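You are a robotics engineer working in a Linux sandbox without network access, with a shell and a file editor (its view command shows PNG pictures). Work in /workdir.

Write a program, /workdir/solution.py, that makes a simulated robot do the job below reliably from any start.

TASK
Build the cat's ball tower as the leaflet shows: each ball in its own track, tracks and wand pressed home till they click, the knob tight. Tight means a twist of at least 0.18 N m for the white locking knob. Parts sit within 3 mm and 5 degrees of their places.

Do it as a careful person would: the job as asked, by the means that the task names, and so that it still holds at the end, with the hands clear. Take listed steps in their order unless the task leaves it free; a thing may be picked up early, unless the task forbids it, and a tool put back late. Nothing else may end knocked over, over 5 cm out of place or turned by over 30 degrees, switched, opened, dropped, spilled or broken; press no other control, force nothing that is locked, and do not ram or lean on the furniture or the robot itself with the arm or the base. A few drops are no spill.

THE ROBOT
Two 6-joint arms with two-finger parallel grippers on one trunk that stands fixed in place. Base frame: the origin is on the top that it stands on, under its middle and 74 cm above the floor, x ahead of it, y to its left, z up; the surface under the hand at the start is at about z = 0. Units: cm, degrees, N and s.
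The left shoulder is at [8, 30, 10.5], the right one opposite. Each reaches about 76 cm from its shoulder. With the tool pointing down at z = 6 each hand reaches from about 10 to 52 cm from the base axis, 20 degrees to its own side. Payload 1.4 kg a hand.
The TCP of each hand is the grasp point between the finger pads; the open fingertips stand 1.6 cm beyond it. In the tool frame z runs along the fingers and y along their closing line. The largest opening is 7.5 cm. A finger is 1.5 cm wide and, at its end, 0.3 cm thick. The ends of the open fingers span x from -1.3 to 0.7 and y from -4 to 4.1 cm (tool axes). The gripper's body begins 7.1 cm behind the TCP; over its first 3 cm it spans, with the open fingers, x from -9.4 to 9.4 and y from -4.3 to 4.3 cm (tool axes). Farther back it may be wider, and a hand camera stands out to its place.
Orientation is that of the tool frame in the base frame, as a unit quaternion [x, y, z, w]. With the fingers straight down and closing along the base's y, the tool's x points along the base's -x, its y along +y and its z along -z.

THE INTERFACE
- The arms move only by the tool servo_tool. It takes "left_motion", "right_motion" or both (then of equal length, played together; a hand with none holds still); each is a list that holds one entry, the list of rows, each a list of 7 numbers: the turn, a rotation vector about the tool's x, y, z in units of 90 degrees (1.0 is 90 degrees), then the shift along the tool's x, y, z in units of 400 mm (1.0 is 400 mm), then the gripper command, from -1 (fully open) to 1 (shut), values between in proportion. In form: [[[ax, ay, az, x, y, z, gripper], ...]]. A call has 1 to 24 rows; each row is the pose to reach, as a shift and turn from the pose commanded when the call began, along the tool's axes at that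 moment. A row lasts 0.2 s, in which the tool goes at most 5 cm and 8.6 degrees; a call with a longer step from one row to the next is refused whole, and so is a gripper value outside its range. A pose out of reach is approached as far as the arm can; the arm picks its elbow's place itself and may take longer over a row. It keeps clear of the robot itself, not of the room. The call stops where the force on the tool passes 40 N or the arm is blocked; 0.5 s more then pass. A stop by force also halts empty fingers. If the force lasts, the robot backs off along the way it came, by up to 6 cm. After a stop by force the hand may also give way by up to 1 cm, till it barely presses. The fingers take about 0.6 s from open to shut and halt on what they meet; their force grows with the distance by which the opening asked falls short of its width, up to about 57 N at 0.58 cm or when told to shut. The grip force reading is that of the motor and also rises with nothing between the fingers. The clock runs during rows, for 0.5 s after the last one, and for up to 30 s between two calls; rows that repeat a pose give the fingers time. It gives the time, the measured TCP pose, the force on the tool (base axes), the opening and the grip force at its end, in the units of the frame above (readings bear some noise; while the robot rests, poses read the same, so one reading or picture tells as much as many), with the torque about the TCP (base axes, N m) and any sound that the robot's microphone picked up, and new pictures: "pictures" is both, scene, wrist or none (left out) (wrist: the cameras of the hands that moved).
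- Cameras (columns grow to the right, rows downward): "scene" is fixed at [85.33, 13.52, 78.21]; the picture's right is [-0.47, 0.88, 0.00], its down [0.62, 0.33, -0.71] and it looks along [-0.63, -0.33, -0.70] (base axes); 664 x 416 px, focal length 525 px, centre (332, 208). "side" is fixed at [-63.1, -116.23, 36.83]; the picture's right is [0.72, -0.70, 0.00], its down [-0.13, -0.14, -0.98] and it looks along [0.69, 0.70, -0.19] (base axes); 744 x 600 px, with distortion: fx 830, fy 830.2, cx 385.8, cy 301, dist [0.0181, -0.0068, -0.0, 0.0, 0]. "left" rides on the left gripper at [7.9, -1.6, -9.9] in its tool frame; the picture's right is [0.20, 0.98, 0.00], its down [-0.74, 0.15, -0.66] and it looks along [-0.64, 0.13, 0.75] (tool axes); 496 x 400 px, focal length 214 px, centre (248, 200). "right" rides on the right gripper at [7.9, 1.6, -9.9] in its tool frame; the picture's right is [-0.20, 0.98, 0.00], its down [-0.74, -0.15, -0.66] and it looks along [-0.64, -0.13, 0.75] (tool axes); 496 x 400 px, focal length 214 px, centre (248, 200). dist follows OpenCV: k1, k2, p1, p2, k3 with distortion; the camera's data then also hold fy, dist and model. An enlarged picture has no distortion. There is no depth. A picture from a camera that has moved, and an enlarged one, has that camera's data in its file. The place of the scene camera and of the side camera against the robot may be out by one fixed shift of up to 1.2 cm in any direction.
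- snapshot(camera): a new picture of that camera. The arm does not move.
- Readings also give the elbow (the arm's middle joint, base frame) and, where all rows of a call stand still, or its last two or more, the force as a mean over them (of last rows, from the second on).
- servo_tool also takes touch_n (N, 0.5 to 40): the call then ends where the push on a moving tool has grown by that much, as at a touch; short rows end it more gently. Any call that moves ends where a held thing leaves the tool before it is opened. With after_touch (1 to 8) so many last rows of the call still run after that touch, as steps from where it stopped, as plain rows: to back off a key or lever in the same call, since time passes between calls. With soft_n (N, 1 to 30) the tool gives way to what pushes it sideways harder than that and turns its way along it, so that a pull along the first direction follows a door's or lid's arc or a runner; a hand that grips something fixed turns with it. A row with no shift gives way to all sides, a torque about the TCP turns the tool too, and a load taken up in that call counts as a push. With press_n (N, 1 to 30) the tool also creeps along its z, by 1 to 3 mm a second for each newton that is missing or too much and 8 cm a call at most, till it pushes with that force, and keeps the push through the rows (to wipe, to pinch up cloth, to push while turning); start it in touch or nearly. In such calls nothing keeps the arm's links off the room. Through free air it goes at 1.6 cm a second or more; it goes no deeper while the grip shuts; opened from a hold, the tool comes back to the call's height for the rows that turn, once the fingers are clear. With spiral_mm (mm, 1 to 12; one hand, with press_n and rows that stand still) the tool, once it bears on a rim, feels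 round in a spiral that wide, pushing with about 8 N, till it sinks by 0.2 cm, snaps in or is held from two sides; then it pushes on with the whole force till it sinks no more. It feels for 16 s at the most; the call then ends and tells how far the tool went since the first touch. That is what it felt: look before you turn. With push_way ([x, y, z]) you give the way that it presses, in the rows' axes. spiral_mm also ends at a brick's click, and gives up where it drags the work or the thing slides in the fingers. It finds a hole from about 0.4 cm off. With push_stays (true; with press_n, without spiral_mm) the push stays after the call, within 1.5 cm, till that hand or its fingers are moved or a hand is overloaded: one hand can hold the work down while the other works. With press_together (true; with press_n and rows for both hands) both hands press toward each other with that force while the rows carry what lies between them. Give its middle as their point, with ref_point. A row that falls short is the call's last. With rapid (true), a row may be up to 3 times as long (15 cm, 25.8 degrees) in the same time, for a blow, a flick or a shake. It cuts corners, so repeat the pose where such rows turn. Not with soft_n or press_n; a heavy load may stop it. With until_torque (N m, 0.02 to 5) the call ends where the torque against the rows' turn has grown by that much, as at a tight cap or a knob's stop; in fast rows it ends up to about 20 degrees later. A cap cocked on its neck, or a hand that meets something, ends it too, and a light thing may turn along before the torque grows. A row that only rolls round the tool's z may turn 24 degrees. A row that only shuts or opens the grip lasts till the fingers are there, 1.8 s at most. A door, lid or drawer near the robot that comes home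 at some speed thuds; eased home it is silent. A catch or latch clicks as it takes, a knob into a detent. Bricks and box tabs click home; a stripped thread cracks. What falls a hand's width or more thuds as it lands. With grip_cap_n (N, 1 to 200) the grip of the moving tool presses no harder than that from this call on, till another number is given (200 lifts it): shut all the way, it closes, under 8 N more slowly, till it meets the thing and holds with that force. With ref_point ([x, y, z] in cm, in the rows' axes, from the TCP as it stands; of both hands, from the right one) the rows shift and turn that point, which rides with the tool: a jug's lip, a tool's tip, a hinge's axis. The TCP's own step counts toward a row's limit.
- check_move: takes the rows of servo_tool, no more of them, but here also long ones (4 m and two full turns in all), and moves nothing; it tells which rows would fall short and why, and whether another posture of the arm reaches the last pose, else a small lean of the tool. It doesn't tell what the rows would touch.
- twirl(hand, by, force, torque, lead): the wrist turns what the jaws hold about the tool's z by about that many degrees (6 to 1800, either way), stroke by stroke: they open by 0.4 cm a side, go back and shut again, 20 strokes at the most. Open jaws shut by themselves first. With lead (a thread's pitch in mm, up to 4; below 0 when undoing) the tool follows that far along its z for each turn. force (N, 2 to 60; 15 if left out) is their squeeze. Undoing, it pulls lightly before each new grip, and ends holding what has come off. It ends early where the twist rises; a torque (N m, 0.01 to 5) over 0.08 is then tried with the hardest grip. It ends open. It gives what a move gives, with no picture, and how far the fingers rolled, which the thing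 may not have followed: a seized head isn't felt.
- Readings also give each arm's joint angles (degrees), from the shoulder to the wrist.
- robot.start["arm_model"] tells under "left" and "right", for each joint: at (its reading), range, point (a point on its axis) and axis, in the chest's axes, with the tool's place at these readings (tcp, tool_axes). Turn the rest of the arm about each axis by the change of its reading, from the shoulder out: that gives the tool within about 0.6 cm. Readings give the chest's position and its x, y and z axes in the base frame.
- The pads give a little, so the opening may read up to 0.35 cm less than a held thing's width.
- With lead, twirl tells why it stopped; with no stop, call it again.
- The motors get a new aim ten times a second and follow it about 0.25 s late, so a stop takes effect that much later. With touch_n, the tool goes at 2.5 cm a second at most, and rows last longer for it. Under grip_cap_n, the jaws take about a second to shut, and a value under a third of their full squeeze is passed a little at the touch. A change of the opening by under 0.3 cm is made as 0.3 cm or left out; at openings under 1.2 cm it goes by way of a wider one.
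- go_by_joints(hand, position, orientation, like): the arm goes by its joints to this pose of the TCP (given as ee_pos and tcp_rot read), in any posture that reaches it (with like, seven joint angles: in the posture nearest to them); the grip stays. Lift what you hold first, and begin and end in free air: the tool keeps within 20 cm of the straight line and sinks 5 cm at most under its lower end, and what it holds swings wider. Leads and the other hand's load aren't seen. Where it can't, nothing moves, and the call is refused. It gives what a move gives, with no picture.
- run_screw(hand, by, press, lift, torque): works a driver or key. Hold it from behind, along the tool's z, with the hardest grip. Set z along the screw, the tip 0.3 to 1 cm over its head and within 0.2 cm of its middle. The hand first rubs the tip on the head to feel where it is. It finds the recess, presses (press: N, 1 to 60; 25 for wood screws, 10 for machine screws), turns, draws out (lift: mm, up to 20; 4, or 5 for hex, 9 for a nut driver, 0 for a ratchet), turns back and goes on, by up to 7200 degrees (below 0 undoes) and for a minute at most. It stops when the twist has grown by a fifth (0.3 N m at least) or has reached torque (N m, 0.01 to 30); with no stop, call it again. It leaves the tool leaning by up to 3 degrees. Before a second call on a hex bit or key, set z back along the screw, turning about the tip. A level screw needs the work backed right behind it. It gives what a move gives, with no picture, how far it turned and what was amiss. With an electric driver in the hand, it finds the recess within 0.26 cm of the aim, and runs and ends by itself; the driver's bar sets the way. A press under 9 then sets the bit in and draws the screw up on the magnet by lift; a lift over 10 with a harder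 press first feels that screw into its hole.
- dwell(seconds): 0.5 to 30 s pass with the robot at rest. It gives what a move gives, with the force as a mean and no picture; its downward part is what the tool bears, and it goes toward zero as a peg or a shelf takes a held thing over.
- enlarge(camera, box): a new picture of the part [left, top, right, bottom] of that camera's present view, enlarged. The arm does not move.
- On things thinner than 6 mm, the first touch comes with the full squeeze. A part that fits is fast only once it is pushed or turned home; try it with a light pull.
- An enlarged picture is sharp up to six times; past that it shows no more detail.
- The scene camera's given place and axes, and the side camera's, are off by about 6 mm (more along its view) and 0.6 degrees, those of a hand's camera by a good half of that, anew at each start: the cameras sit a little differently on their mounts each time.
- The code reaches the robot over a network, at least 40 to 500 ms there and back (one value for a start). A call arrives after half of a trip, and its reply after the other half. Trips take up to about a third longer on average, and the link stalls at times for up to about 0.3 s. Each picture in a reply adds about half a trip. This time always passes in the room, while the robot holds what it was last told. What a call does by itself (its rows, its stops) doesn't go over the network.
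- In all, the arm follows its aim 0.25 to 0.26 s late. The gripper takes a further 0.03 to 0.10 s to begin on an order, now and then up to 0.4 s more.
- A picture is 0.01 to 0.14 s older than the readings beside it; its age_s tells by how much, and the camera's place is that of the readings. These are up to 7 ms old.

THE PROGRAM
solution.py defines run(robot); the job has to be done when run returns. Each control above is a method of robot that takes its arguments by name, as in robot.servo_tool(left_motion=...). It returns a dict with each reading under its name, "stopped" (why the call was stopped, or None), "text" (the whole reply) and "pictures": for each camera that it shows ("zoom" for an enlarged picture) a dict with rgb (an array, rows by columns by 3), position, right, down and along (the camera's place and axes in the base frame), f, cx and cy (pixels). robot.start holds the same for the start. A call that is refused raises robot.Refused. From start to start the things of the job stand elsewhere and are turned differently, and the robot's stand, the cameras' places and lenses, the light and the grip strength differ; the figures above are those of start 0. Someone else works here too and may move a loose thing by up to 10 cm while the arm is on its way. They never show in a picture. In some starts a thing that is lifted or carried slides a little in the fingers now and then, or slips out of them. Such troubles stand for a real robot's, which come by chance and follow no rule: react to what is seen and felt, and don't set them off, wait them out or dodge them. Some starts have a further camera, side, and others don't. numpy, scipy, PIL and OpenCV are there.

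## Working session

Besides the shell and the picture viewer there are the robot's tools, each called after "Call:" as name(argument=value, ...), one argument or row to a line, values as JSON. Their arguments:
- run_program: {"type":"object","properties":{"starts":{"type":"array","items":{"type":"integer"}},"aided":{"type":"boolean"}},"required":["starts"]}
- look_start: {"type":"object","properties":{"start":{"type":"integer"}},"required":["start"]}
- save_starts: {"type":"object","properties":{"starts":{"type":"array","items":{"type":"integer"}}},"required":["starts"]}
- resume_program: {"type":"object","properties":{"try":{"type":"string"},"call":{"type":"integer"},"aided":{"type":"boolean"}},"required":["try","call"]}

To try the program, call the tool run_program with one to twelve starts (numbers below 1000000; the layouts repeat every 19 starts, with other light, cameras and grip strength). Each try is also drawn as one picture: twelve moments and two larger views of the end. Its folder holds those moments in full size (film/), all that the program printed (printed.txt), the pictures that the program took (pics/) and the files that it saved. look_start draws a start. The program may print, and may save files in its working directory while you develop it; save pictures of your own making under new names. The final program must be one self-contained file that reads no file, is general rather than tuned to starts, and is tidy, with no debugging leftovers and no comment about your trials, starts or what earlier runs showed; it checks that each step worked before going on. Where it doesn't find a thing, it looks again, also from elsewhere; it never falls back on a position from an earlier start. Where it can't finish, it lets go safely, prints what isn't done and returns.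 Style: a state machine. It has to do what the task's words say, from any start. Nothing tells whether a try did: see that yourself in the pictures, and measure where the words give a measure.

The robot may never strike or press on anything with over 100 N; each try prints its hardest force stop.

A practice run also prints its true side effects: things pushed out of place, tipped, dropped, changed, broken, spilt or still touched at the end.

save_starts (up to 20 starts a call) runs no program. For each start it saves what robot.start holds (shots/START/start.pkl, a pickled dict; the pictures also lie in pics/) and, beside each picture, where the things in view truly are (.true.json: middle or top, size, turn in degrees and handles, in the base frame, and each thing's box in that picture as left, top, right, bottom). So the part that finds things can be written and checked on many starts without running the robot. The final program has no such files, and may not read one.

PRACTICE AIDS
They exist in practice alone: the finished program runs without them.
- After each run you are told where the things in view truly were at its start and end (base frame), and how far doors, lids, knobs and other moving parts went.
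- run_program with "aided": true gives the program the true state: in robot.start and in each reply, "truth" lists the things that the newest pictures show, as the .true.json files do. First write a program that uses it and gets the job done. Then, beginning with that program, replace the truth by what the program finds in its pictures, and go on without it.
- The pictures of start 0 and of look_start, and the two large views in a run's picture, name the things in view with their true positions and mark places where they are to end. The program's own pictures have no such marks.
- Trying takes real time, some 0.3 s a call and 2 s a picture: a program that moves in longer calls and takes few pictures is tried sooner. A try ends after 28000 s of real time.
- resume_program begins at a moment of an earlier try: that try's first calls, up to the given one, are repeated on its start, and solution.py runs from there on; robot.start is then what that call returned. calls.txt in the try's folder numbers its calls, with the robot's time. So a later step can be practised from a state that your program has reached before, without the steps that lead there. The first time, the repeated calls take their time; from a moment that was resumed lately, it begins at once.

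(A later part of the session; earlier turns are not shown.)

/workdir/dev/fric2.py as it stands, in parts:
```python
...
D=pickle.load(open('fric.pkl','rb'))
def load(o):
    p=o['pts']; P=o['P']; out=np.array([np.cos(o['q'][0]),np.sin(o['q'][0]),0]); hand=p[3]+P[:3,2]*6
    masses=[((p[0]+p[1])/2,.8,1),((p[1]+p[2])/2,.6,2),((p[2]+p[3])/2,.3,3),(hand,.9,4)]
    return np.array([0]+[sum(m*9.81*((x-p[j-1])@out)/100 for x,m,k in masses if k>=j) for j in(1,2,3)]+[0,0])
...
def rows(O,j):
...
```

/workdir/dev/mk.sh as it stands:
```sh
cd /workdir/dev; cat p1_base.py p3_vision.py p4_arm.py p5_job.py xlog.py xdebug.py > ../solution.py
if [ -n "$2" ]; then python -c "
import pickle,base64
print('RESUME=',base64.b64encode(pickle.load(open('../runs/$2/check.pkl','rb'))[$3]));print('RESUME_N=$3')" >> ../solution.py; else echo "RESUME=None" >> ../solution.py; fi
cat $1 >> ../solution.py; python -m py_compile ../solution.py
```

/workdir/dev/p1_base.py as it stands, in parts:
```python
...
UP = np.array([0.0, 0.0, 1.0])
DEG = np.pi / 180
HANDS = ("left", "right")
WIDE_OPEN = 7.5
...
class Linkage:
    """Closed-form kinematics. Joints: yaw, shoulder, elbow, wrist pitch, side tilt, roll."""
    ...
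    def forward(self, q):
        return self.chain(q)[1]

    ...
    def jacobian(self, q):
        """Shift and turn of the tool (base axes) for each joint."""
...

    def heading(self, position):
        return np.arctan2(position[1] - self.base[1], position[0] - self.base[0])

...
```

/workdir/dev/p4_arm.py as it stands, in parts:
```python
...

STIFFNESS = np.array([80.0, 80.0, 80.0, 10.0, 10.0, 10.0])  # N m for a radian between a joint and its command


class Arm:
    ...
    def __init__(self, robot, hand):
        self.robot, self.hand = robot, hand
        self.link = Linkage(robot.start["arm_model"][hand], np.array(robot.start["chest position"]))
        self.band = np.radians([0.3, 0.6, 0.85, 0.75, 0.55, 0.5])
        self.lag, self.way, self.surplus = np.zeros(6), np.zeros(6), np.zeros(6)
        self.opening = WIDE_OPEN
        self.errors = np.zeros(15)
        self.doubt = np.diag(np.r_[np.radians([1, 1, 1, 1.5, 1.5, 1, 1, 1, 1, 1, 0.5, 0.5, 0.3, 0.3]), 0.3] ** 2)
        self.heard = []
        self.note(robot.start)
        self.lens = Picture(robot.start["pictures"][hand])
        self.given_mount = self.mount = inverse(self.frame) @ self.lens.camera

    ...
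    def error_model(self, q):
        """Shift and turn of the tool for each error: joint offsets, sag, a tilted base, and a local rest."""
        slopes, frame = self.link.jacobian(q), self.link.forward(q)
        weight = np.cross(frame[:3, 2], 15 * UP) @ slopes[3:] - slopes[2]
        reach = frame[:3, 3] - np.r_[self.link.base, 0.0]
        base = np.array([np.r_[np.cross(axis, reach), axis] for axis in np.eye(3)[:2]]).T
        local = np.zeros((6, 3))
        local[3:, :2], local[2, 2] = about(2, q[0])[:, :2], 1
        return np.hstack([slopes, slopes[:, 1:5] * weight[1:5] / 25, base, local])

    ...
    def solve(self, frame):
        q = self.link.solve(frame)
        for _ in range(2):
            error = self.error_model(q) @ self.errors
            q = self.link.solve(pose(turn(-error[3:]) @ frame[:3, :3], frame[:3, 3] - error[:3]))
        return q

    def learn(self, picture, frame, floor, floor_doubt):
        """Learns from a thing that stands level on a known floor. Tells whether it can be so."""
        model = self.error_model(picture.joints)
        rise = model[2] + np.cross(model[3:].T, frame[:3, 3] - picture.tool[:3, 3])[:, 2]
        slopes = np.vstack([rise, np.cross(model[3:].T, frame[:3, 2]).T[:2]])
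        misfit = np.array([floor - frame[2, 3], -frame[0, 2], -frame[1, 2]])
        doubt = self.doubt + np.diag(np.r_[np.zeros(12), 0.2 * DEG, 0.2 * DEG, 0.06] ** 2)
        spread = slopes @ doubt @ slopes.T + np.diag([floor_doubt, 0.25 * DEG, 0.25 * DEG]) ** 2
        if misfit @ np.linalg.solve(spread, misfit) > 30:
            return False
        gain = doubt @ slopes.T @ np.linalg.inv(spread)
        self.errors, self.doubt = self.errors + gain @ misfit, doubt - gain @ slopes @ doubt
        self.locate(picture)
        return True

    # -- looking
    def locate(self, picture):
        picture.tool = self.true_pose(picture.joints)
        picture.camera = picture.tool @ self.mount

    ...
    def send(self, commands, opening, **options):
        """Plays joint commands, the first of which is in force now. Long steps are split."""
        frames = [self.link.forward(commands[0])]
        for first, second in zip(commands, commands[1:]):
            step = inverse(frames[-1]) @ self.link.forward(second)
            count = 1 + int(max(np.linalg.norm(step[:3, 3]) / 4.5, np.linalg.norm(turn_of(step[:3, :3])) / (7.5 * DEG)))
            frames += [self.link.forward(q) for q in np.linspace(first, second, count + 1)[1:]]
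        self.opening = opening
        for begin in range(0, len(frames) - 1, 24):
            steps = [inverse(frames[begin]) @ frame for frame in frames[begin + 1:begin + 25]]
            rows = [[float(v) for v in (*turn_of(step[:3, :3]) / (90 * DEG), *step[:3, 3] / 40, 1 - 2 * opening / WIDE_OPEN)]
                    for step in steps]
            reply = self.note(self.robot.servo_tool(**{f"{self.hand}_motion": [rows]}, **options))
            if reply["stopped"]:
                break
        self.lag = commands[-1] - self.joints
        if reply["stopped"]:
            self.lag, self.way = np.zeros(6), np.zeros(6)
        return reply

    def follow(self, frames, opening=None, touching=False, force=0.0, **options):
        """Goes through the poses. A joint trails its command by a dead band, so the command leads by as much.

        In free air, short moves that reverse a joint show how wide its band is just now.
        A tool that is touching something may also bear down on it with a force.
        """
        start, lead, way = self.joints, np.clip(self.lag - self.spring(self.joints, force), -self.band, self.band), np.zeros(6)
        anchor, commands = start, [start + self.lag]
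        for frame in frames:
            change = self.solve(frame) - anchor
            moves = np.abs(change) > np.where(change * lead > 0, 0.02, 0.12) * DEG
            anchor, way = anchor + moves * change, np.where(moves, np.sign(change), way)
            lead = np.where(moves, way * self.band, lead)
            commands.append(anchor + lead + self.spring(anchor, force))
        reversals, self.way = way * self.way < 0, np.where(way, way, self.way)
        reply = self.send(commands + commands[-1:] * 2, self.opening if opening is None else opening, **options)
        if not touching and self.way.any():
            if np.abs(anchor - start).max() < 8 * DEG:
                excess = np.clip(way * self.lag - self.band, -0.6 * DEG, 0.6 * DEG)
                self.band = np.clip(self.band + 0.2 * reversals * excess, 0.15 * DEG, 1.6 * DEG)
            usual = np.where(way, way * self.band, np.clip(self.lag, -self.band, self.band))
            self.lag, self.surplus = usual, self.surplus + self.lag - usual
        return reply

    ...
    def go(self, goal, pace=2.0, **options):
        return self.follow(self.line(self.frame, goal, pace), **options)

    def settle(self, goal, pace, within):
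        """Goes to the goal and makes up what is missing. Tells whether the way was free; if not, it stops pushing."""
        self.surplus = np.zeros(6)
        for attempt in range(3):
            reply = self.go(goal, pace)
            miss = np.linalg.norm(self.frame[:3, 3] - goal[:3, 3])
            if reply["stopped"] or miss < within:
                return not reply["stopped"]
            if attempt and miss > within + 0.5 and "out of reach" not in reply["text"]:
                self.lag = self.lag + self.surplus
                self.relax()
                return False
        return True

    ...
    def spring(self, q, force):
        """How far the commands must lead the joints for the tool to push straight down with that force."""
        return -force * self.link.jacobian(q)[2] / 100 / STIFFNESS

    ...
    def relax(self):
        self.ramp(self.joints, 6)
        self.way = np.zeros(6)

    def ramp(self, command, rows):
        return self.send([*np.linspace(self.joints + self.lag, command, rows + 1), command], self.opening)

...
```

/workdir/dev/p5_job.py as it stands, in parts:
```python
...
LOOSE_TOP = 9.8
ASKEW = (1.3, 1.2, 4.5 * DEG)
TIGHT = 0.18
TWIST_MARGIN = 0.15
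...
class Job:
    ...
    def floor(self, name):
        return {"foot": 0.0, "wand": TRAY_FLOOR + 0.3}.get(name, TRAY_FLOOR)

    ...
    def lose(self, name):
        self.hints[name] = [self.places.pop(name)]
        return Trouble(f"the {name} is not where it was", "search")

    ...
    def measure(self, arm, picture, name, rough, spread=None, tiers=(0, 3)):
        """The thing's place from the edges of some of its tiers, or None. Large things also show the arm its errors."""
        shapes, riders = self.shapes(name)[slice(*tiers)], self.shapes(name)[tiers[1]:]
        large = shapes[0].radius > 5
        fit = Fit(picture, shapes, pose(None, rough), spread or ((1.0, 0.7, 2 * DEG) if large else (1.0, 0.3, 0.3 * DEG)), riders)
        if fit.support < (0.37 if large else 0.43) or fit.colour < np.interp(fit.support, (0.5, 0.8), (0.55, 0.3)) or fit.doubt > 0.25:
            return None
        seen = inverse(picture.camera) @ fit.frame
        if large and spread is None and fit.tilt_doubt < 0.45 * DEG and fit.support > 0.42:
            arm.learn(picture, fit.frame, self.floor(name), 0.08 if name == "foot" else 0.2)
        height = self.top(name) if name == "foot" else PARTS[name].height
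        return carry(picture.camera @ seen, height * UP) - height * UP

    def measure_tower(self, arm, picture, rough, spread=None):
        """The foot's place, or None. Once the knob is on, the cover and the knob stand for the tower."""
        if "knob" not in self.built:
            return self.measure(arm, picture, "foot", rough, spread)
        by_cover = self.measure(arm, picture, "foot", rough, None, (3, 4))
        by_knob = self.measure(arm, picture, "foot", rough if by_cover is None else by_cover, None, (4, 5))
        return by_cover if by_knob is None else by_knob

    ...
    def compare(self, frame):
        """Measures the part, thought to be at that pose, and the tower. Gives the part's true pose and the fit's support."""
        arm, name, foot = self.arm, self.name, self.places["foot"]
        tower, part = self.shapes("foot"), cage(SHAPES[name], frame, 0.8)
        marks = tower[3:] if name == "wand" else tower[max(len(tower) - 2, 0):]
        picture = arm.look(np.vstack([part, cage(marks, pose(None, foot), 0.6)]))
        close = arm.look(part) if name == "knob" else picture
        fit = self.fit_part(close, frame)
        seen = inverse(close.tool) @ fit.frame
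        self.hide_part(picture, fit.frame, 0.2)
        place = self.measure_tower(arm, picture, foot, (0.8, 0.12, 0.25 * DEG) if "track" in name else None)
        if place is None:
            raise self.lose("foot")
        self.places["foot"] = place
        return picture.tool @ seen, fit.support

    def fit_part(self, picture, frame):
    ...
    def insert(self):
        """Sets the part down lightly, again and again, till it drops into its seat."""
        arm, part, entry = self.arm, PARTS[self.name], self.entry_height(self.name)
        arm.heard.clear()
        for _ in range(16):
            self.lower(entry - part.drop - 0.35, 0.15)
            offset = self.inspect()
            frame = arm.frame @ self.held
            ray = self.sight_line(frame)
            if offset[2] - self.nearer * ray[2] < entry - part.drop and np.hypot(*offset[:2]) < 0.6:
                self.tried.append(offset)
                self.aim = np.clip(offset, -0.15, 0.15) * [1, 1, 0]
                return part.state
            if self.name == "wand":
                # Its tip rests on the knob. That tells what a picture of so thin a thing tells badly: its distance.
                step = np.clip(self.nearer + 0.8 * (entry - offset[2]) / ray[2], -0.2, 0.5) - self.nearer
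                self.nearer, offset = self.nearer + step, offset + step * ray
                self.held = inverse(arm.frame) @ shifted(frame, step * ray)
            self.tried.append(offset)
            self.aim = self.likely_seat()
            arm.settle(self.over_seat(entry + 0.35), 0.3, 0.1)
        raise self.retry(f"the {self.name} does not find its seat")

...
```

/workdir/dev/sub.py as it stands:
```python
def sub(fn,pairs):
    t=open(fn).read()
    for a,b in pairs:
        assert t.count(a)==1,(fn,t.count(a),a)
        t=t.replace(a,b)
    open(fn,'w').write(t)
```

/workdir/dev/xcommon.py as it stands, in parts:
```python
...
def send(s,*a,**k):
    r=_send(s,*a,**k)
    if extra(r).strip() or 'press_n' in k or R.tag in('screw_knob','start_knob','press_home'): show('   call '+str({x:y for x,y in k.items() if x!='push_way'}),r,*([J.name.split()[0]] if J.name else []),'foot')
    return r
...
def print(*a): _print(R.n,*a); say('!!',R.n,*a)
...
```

View /tmp/m.png

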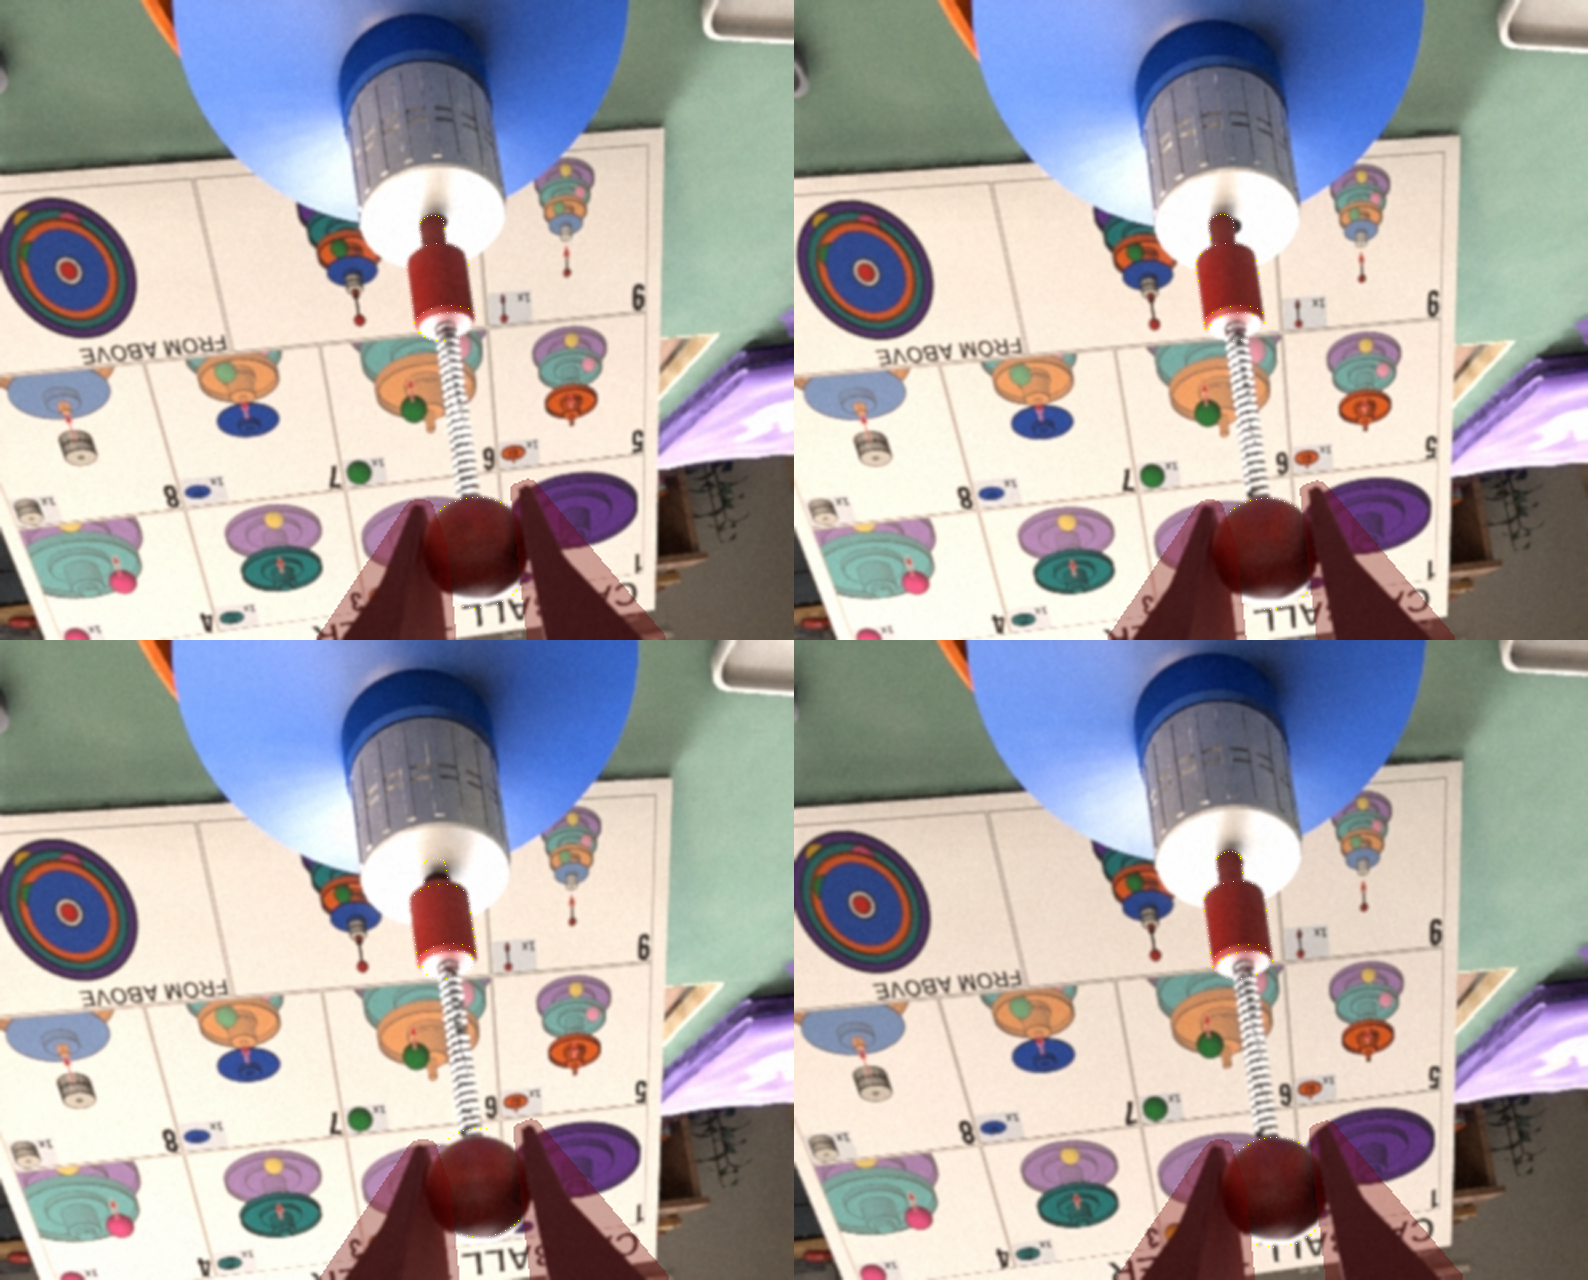

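```bash
cd /workdir/dev; cat > slips.py <<'E'
import glob,pickle,numpy as np
for f in sorted(glob.glob('../runs/02[0-9]*/log.pkl')):
    L=pickle.load(open(f,'rb'))
    for k,e in enumerate(L):
        if e['rep'].get('stopped'):
            h='left' if 'left_motion' in e['args'] else 'right'
            print(f[8:-8],e['n'],e['tag'],e['rep']['stopped'][:70],'| pos',e['rep'][h+'_ee_pos'],'before',L[k-1]['state'][h+'_ee_pos'],L[k-2]['state'][h+'_ee_pos'],'t',e['rep']['clock'],L[k-1]['state']['clock'],e['rep'].get('heard'),'gap before',L[k-1]['state'][h+'_finger_gap'],L[k-1]['state'][h+'_grasp_force'])
E
python slips.py; python - <<'E'
import pickle
L=pickle.load(open('/workdir/runs/028_start113/log.pkl','rb'))
for e in L:
    if e['n'] in(183,184,185,213,214,215,243,244,245): print(e['n'],e['rep']['text'].replace('\n',' | ')[:900]); print()
E
```

```text
022_start24 122 carry_over stopped in row 7 (right hand): the held thing left the tool; the comma | pos [34.33, -28.97, 16.08] before [34.36, -28.89, 5.93] [34.52, -28.87, 3.91] t 230.7 228.1 None gap before 4.08 53.4
027_start100 49 search stopped in row 18 (right hand): the force on the tool passed its limit | pos [37.6, -42.61, 12.0] before [38.44, -42.96, 14.05] [38.44, -42.96, 14.05] t 96.0 91.7 None gap before 2.33 5.6
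027_start100 51 search stopped in row 10 (right hand): the force on the tool passed its limit | pos [37.73, -42.48, 11.69] before [37.6, -42.61, 12.0] [37.6, -42.61, 12.0] t 98.7 96.0 None gap before 2.33 5.6
027_start100 53 search stopped in row 10 (right hand): the force on the tool passed its limit | pos [37.95, -42.48, 11.31] before [37.73, -42.48, 11.69] [37.73, -42.48, 11.69] t 101.4 98.7 None gap before 2.33 5.0
027_start100 58 search stopped in row 18 (right hand): the force on the tool passed its limit | pos [37.64, -42.19, 9.6] before [38.48, -42.71, 10.12] [38.48, -42.71, 10.12] t 112.7 108.5 None gap before 2.33 5.3
027_start100 68 search stopped in row 18 (right hand): the force on the tool passed its limit | pos [36.93, -41.76, 8.04] before [38.13, -42.5, 8.58] [38.13, -42.5, 8.58] t 135.3 131.0 None gap before 2.3 4.8
028_start113 185 carry_over stopped in row 8 (right hand): the held thing left the tool; the comma | pos [35.43, 10.41, 18.82] before [35.43, 10.55, 5.99] [35.43, 10.58, 3.31] t 306.8 303.7 None gap before 3.28 32.3
028_start113 215 carry_over stopped in row 5 (right hand): the held thing left the tool; the comma | pos [35.8, 10.52, 15.04] before [35.68, 10.51, 5.55] [35.73, 10.64, 3.25] t 362.2 359.7 None gap before 3.28 31.9
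183 clock: 302.0 | left_ee_pos: [14.77, 54.22, 16.7] | left_tcp_rot: [-0.577, 0.816, 0.028, 0.037] | left_ft_force: [0.7, -0.1, 0.0] | left_mean force: [-0.27, -0.08, -0.07] | left_moment: [-0.01, -0.05, -0.02] | left_finger_gap: 7.51 | left_grasp_force: 0.1 | left_joint angles: [-70.0, 2.3, 0.0, 92.0, 80.5, 90.2, 0.4] | left_elbow: [7.02, 32.91, 36.89] | right_ee_pos: [35.43, 10.58, 3.31] | right_tcp_rot: [-0.446, 0.88, 0.091, 0.137] | right_ft_force: [5.0, 6.0, -0.2] | right_mean force: [5.07, 7.77, 0.24] | right_moment: [-0.03, -0.01, 0.07] | right_finger_gap: 3.28 | right_grasp_force: 32.5 | right_joint angles: [53.3, 47.1, 0.0, 59.0, 55.1, 87.7, -0.1] | right_elbow: [18.69, -12.89, 28.49] | right joints allow a turn about the tool's z of: [120.0, -120.0] | chest position: [0.0, -0.01, 10.48] | chest axes: [[1.0, 0.0, 0.0], [0.0, 1.0, 0.0], [0.0, 0.0, 1.0]]

184 clock: 303.7 | left_ee_pos: [14.77, 54.22, 16.7] | left_tcp_rot: [-0.577, 0.816, 0.028, 0.037] | left_ft_force: [-1.1, 0.1, 0.0] | left_mean force: [-0.27, -0.39, 0.01] | left_moment: [-0.02, -0.02, -0.05] | left_finger_gap: 7.51 | left_grasp_force: 0.1 | left_joint angles: [-70.0, 2.3, 0.0, 92.0, 80.5, 90.2, 0.4] | left_elbow: [7.02, 32.91, 36.89] | right_ee_pos: [35.43, 10.55, 5.99] | right_tcp_rot: [-0.445, 0.88, 0.091, 0.138] | right_ft_force: [-0.6, 0.0, -4.5] | right_mean force: [-0.59, -0.06, -4.37] | right_moment: [0.04, -0.07, 0.07] | right_finger_gap: 3.28 | right_grasp_force: 32.3 | right_joint angles: [53.2, 47.0, 0.0, 53.1, 61.0, 87.6, -0.1] | right_elbow: [18.82, -12.9, 28.5] | right joints allow a turn about the tool's z of: [120.0, -120.0] | chest position: [0.0, -0.01, 10.48] | chest axes: [[1.0, 0.0, 0.0], [0.0, 1.0, 0.0], [0.0, 0.0, 1.0]]

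185 clock: 306.8 | left_ee_pos: [14.77, 54.22, 16.7] | left_tcp_rot: [-0.577, 0.816, 0.028, 0.037] | left_ft_force: [-0.1, 0.0, -1.2] | left_moment: [-0.01, -0.03, 0.03] | left_finger_gap: 7.51 | left_grasp_force: 0.0 | left_joint angles: [-70.0, 2.3, 0.0, 92.0, 80.5, 90.2, 0.4] | left_elbow: [7.02, 32.91, 36.89] | right_ee_pos: [35.43, 10.41, 18.82] | right_tcp_rot: [-0.437, 0.858, 0.139, 0.233] | right_ft_force: [1.1, 0.6, -0.3] | right_moment: [0.02, 0.01, -0.02] | right_finger_gap: 0.0 | right_grasp_force: 41.4 | right_joint angles: [53.1, 37.7, 0.0, 42.2, 68.7, 87.6, -0.1] | right_elbow: [16.9, -15.52, 31.41] | right joints allow a turn about the tool's z of: [120.0, -120.0] | chest position: [0.0, -0.01, 10.48] | chest axes: [[1.0, 0.0, 0.0], [0.0, 1.0, 0.0], [0.0, 0.0, 1.0]] | stopped in row 8 (right hand): the held thing left the tool; the commanded pose is now the measured one

213 clock: 358.0 | left_ee_pos: [14.77, 54.21, 16.7] | left_tcp_rot: [-0.577, 0.816, 0.028, 0.037] | left_ft_force: [0.4, 0.0, 0.1] | left_mean force: [-0.12, 0.12, -0.05] | left_moment: [-0.01, 0.04, 0.01] | left_finger_gap: 7.51 | left_grasp_force: 0.0 | left_joint angles: [-70.0, 2.3, 0.0, 92.0, 80.5, 90.2, 0.4] | left_elbow: [7.02, 32.91, 36.89] | right_ee_pos: [35.73, 10.64, 3.25] | right_tcp_rot: [-0.445, 0.883, 0.085, 0.122] | right_ft_force: [2.7, 4.9, -0.3] | right_mean force: [4.56, 7.56, 0.33] | right_moment: [-0.04, -0.03, -0.1] | right_finger_gap: 3.28 | right_grasp_force: 32.1 | right_joint angles: [53.0, 50.5, 0.0, 52.7, 59.9, 87.5, -0.1] | right_elbow: [19.5, -12.09, 27.27] | right joints allow a turn about the tool's z of: [120.0, -120.0] | chest position: [0.0, -0.01, 10.48] | chest axes: [[1.0, 0.0, 0.0], [0.0, 1.0, 0.0], [0.0, 0.0, 1.0]]

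214 clock: 359.7 | left_ee_pos: [14.77, 54.21, 16.7] | left_tcp_rot: [-0.577, 0.816, 0.028, 0.037] | left_ft_force: [0.3, 0.6, 0.6] | left_mean force: [-0.35, -0.16, 0.2] | left_moment: [0.0, 0.03, 0.01] | left_finger_gap: 7.51 | left_grasp_force: 0.1 | left_joint angles: [-70.0, 2.3, 0.0, 92.0, 80.5, 90.2, 0.4] | left_elbow: [7.02, 32.91, 36.89] | right_ee_pos: [35.68, 10.51, 5.55] | right_tcp_rot: [-0.445, 0.883, 0.085, 0.121] | right_ft_force: [-5.8, -6.0, -5.0] | right_mean force: [-5.1, -5.37, -3.97] | right_moment: [0.06, -0.07, -0.07] | right_finger_gap: 3.28 | right_grasp_force: 31.9 | right_joint angles: [52.9, 50.5, 0.0, 47.5, 65.1, 87.4, -0.2] | right_elbow: [19.5, -12.09, 27.27] | right joints allow a turn about the tool's z of: [120.0, -120.0] | chest position: [0.0, -0.01, 10.48] | chest axes: [[1.0, 0.0, 0.0], [0.0, 1.0, 0.0], [0.0, 0.0, 1.0]]

215 clock: 362.2 | left_ee_pos: [14.77, 54.21, 16.7] | left_tcp_rot: [-0.577, 0.816, 0.028, 0.036] | left_ft_force: [0.0, -0.3, 1.4] | left_moment: [0.0, -0.02, 0.01] | left_finger_gap: 7.51 | left_grasp_force: 0.0 | left_joint angles: [-70.0, 2.3, 0.0, 92.0, 80.5, 90.2, 0.4] | left_elbow: [7.02, 32.91, 36.89] | right_ee_pos: [35.8, 10.52, 15.04] | right_tcp_rot: [-0.438, 0.866, 0.126, 0.204] | right_ft_force: [-0.8, 0.3, 0.4] | right_moment: [-0.02, -0.04, -0.02] | right_finger_gap: 0.0 | right_grasp_force: 15.3 | right_joint angles: [52.9, 40.3, 0.0, 45.7, 66.5, 87.5, -0.1] | right_elbow: [17.51, -14.81, 30.72] | right joints allow a turn about the tool's z of: [120.0, -120.0] | chest position: [0.0, -0.01, 10.48] | chest axes: [[1.0, 0.0, 0.0], [0.0, 1.0, 0.0], [0.0, 0.0, 1.0]] | stopped in row 5 (right hand): the held thing left the tool; the commanded pose is now the measured one

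243 clock: 414.1 | left_ee_pos: [14.76, 54.21, 16.7] | left_tcp_rot: [-0.577, 0.816, 0.028, 0.036] | left_ft_force: [-0.6, 0.1, 0.6] | left_mean force: [0.16, 0.18, 0.1] | left_moment: [-0.01, -0.02, -0.02] | left_finger_gap: 7.51 | left_grasp_force: 0.0 | left_joint angles: [-70.0, 2.3, 0.0, 92.0, 80.5, 90.2, 0.4] | left_elbow: [7.02, 32.91, 36.89] | right_ee_pos: [35.55, 10.91, 3.25] | right_tcp_rot: [-0.446, 0.882, 0.087, 0.125] | right_ft_force: [7.4, 8.9, 1.7] | right_mean force: [7.23, 9.08, 1.72] | right_moment: [-0.1, -0.02, 0.08] | right_finger_gap: 3.26 | right_grasp_force: 31.9 | right_joint angles: [53.3, 50.2, 0.0, 53.4, 59.1, 87.5, 0.0] | right_elbow: [19.31, -12.1, 27.4] | right joints allow a turn about the tool's z of: [120.0, -120.0] | chest position: [0.0, -0.01, 10.48] | chest axes: [[1.0, 0.0, 0.0], [0.0, 1.0, 0.0], [0.0, 0.0, 1.0]]

244 clock: 415.8 | left_ee_pos: [14.76, 54.21, 16.7] | left_tcp_rot: [-0.577, 0.816, 0.028, 0.036] | left_ft_force: [-0.3, -0.5, -0.2] | left_mean force: [-0.07, -0.24, 0.11] | left_moment: [-0.01, 0.03, 0.01] | left_finger_gap: 7.51 | left_grasp_force: 0.1 | left_joint angles: [-70.0, 2.3, 0.0, 92.0, 80.5, 90.2, 0.4] | left_elbow: [7.02, 32.91, 36.89] | right_ee_pos: [35.5, 10.84, 5.51] | right_tcp_rot: [-0.446, 0.882, 0.087, 0.125] | right_ft_force: [-6.1, -8.3, -4.5] | right_mean force: [-6.41, -9.09, -3.7] | right_moment: [0.02, -0.11, 0.08] | right_finger_gap: 3.26 | right_grasp_force: 31.9 | right_joint angles: [53.3, 50.2, 0.0, 48.2, 64.3, 87.5, 0.0] | right_elbow: [19.31, -12.1, 27.4] | right joints allow a turn about the tool's z of: [120.0, -120.0] | chest position: [0.0, -0.01, 10.48] | chest axes: [[1.0, 0.0, 0.0], [0.0, 1.0, 0.0], [0.0, 0.0, 1.0]]

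245 clock: 421.2 | left_ee_pos: [14.76, 54.21, 16.7] | left_tcp_rot: [-0.577, 0.816, 0.028, 0.036] | left_ft_force: [1.1, 0.4, -0.6] | left_moment: [-0.02, 0.01, -0.06] | left_finger_gap: 7.51 | left_grasp_force: 0.1 | left_joint angles: [-70.0, 2.3, 0.0, 92.0, 80.5, 90.2, 0.4] | left_elbow: [7.02, 32.91, 36.89] | right_ee_pos: [32.39, -19.31, 21.51] | right_tcp_rot: [-0.18, 0.968, 0.051, 0.167] | right_ft_force: [2.8, 3.4, 4.3] | right_moment: [0.08, -0.07, -0.05] | right_finger_gap: 3.26 | right_grasp_force: 32.2 | right_joint angles: [20.7, -2.8, 0.0, 86.4, 76.5, 87.6, 0.0] | right_elbow: [6.68, -29.72, 36.9] | right joints allow a turn about the tool's z of: [120.0, -120.0] | chest position: [0.0, -0.01, 10.48] | chest axes: [[1.0, 0.0, 0.0], [0.0, 1.0, 0.0], [0.0, 0.0, 1.0]]
```

```bash
cd /workdir/dev; cp p4_arm.py old/p4_arm_run028.py; cp p5_job.py old/p5_job_run028.py; cp p3_vision.py old/p3_vision_run028.py
cat > fric5.py <<'E'
from fric2 import *
st=pickle.load(open('../shots/0/start.pkl','rb')); link=Linkage(st['arm_model']['left'],np.array(st['chest position']))
def levers(q):
    slopes,frame=link.jacobian(q),link.forward(q)
    return np.cross(frame[:3,2],15*UP)@slopes[3:]-slopes[2]
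for j in range(6):
    X=[];Y=[]
    for r in D:
        for h in HANDS:
            O=D[r][h]; A=rows(O,j); idx={o['n']:o for o in O}
            for a in A:
                if a[4]==0: X.append((a[0],levers(idx[a[6]]['q'])[j])); Y.append(a[1])
    X=np.array(X);Y=np.array(Y); M=np.c_[np.ones(len(X)),X[:,1],X[:,0],X[:,0]*abs(X[:,1])]
    if j==0: M=M[:,[0,2]]
    w=np.ones(len(M))
    for _ in range(6):
        c=np.linalg.lstsq(M*w[:,None],Y*w,rcond=None)[0]; e=Y-M@c; w=1/np.sqrt(1+(e/.3)**2)
    print(j,len(M),np.round(c,4).tolist(),'lever',np.percentile(X[:,1],[2,50,98]),'res',np.percentile(abs(e),[50,80,95]))
    if j in(1,2):
        for lo in range(0,55,5):
            m=(X[:,1]>=lo)&(X[:,1]<lo+5)
            if m.sum()>15: u,d=np.median(Y[m&(X[:,0]>0)]),np.median(Y[m&(X[:,0]<0)]); print('   ',lo,m.sum(),'band %.2f bias %.2f'%((u-d)/2,(u+d)/2))
E
python fric5.py 2>&1 | grep -v Warn
```

```text
0 1319 [0.0021, 0.3446] lever [0. 0. 0.] res [0.15 0.3  0.45]
1 2022 [-0.0112, -0.0061, 0.0141, 0.0402] lever [ 7.43 22.22 46.09] res [0.16 0.32 0.59]
    5 76 band 0.24 bias -0.04
    10 236 band 0.52 bias -0.05
    15 448 band 0.75 bias -0.12
    20 451 band 0.92 bias -0.17
    25 219 band 1.16 bias -0.21
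    30 239 band 1.36 bias -0.22
    35 163 band 1.41 bias -0.24
    40 129 band 1.77 bias -0.20
    45 60 band 1.77 bias -0.21
2 2544 [-0.2028, 0.0001, 0.8191, 0.0064] lever [19.46 21.37 28.11] res [0.22 0.46 0.97]
    15 126 band 0.98 bias -0.18
    20 2156 band 0.95 bias -0.20
    25 262 band 0.97 bias -0.16
3 2248 [-0.0502, -0.0211, 0.9306, -0.0487] lever [-4.65 -2.8   3.51] res [0.2  0.39 0.7 ]
4 704 [0.0131, 0.0443, 0.6417, 0.0404] lever [-1.47 -0.01  2.87] res [0.13 0.29 0.59]
5 765 [-0.0385, -0.127, 0.5641, 0.2411] lever [-0.84 -0.02  0.38] res [0.18 0.39 0.79]
```

```bash
cd /workdir/dev; python - <<'E'
from sub import sub
sub('p1_base.py',[('''    def heading(self, position):
''','''    def levers(self, q):
        """The lever of the hand's weight about each joint."""
        slopes = self.jacobian(q)
        return np.cross(slopes[3:, 5], 15 * UP) @ slopes[3:] - slopes[2]

    def dead_band(self, q):
        """How far friction lets each joint trail its command. The shoulder's grows with its load."""
        return np.radians([0.35, max(0.04 * self.levers(q)[1], 0.2), 0.95, 0.78, 0.62, 0.58])

    def heading(self, position):
''')])
sub('p4_arm.py',[('''STIFFNESS = np.array([80.0, 80.0, 80.0, 10.0, 10.0, 10.0])  # N m for a radian between a joint and its command
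''','''STIFFNESS = np.array([80.0, 80.0, 80.0, 10.0, 10.0, 10.0])  # N m for a radian between a joint and its command
FIRST_DOUBT = np.diag(np.r_[np.radians([1, 1, 1, 1.5, 1.5, 1, 1, 1, 1, 1, 0.5, 0.5, 0.3, 0.3]), 0.3] ** 2)
'''),
('''        self.band = np.radians([0.3, 0.6, 0.85, 0.75, 0.55, 0.5])
        self.lag, self.way, self.surplus = np.zeros(6), np.zeros(6), np.zeros(6)
        self.opening = WIDE_OPEN
        self.errors = np.zeros(15)
        self.doubt = np.diag(np.r_[np.radians([1, 1, 1, 1.5, 1.5, 1, 1, 1, 1, 1, 0.5, 0.5, 0.3, 0.3]), 0.3] ** 2)
        self.heard = []
''','''        self.lag, self.surplus = np.zeros(6), np.zeros(6)
        self.errors, self.doubt = np.zeros(15), FIRST_DOUBT
        self.opening, self.heard = WIDE_OPEN, []
'''),
('''        weight = np.cross(frame[:3, 2], 15 * UP) @ slopes[3:] - slopes[2]
''',''),
('slopes[:, 1:5] * weight[1:5] / 25','slopes[:, 1:5] * self.link.levers(q)[1:5] / 25'),
('''    def learn(self, picture, frame, floor, floor_doubt):
        """Learns from a thing that stands level on a known floor. Tells whether it can be so."""
        model = self.error_model(picture.joints)
''','''    def learn(self, fit, floor, sure):
        """Learns from a thing that stands level on a known floor; a distant one counts for less.

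        Where it doesn't look so, the thing lies askew. If it is sure to be level, the arm has learnt wrongly so far.
        """
        picture, frame, blur = fit.picture, fit.frame, max(fit.tilt_doubt / DEG - 0.12, 0.0)
        model = self.error_model(picture.joints)
'''),
('''        spread = slopes @ doubt @ slopes.T + np.diag([floor_doubt, 0.25 * DEG, 0.25 * DEG]) ** 2
        if misfit @ np.linalg.solve(spread, misfit) > 30:
            return False
        gain = doubt @ slopes.T @ np.linalg.inv(spread)
        self.errors, self.doubt = self.errors + gain @ misfit, doubt - gain @ slopes @ doubt
        self.locate(picture)
        return True
''','''        noise = np.diag(np.r_[(0.08 if sure else 0.2) + 1.3 * blur, np.full(2, 0.25 + 4 * blur) * DEG] ** 2)
        if misfit @ np.linalg.solve(slopes @ doubt @ slopes.T + noise, misfit) > 30:
            if not sure or blur > 0.05:
                return
            doubt = doubt + FIRST_DOUBT
        gain = doubt @ slopes.T @ np.linalg.inv(slopes @ doubt @ slopes.T + noise)
        self.errors, self.doubt = self.errors + gain @ misfit, doubt - gain @ slopes @ doubt
        self.locate(picture)
'''),
('''        self.lag = commands[-1] - self.joints
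        if reply["stopped"]:
            self.lag, self.way = np.zeros(6), np.zeros(6)
''','''        self.lag = np.zeros(6) if reply["stopped"] else commands[-1] - self.joints
'''),
('''        In free air, short moves that reverse a joint show how wide its band is just now.
        A tool that is touching something may also bear down on it with a force.
        """
        start, lead, way = self.joints, np.clip(self.lag - self.spring(self.joints, force), -self.band, self.band), np.zeros(6)
        anchor, commands = start, [start + self.lag]
        for frame in frames:
            change = self.solve(frame) - anchor
            moves = np.abs(change) > np.where(change * lead > 0, 0.02, 0.12) * DEG
            anchor, way = anchor + moves * change, np.where(moves, np.sign(change), way)
            lead = np.where(moves, way * self.band, lead)
            commands.append(anchor + lead + self.spring(anchor, force))
        reversals, self.way = way * self.way < 0, np.where(way, way, self.way)
        reply = self.send(commands + commands[-1:] * 2, self.opening if opening is None else opening, **options)
        if not touching and self.way.any():
            if np.abs(anchor - start).max() < 8 * DEG:
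                excess = np.clip(way * self.lag - self.band, -0.6 * DEG, 0.6 * DEG)
                self.band = np.clip(self.band + 0.2 * reversals * excess, 0.15 * DEG, 1.6 * DEG)
            usual = np.where(way, way * self.band, np.clip(self.lag, -self.band, self.band))
''','''        In free air, a joint that has moved rests at the edge of its band, however far it may seem to trail.
        A tool that is touching something may also bear down on it with a force.
        """
        anchor, commands, moved = self.joints, [self.joints + self.lag], np.zeros(6, bool)
        lead = np.clip((self.lag - self.spring(anchor, force)) / self.link.dead_band(anchor), -1, 1)
        for frame in frames:
            change = self.solve(frame) - anchor
            moves = np.abs(change) > np.where(change * lead > 0, 0.02, 0.12) * DEG
            anchor, lead, moved = anchor + moves * change, np.where(moves, np.sign(change), lead), moved | moves
            commands.append(anchor + lead * self.link.dead_band(anchor) + self.spring(anchor, force))
        reply = self.send(commands + commands[-1:] * 2, self.opening if opening is None else opening, **options)
        if not touching and not reply["stopped"]:
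            band = self.link.dead_band(anchor)
            usual = np.where(moved, lead * band, np.clip(self.lag, -band, band))
'''),
('''            reply = self.go(goal, pace)
            miss = np.linalg.norm(self.frame[:3, 3] - goal[:3, 3])
            if reply["stopped"] or miss < within:
                return not reply["stopped"]
            if attempt and miss > within + 0.5 and "out of reach" not in reply["text"]:
''','''            start, reply = self.frame, self.go(goal, pace)
            way, miss = (np.linalg.norm(self.frame[:3, 3] - frame[:3, 3]) for frame in (start, goal))
            if reply["stopped"] or miss < within:
                return not reply["stopped"]
            if attempt and miss > within + 0.5 and way < miss / 2 and "out of reach" not in reply["text"]:
'''),
('''        self.ramp(self.joints, 6)
        self.way = np.zeros(6)
''','''        self.ramp(self.joints, 6)
'''),
])
sub('p5_job.py',[('''        if fit.support < (0.37 if large else 0.43) or fit.colour < np.interp(fit.support, (0.5, 0.8), (0.55, 0.3)) or fit.doubt > 0.25:
''','''        least = 0.43 if not large else 0.29 if name == "foot" else 0.37
        if fit.support < least or fit.colour < np.interp(fit.support, (0.5, 0.8), (0.55, 0.3)) or fit.doubt > 0.25:
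'''),
('''            arm.learn(picture, fit.frame, self.floor(name), 0.08 if name == "foot" else 0.2)
''','''            arm.learn(fit, self.floor(name), name == "foot")
'''),
('''        place = self.measure_tower(arm, picture, foot, (0.8, 0.12, 0.25 * DEG) if "track" in name else None)
        if place is None:
            raise self.lose("foot")
        self.places["foot"] = place
        return picture.tool @ seen, fit.support
''','''        for spread in (LEVEL, None) if "track" in name else (None,):
            place = self.measure_tower(arm, picture, foot, spread)
            if place is not None:
                self.places["foot"] = place
                return picture.tool @ seen, fit.support
        raise self.lose("foot")
'''),
('''ASKEW = (1.3, 1.2, 4.5 * DEG)
''','''LEVEL = (0.8, 0.12, 0.25 * DEG)
ASKEW = (1.3, 1.2, 4.5 * DEG)
'''),
('np.hypot(*offset[:2]) < 0.6:\n                self.tried','np.hypot(*offset[:2]) < 0.9:\n                self.tried'),
])
E
grep -n "\.way\|\.band" p*.py x*.py | grep -v "^x[0-9]\|p2_arm"; sh mk.sh xcommon.py
```

```text
(no output)
```

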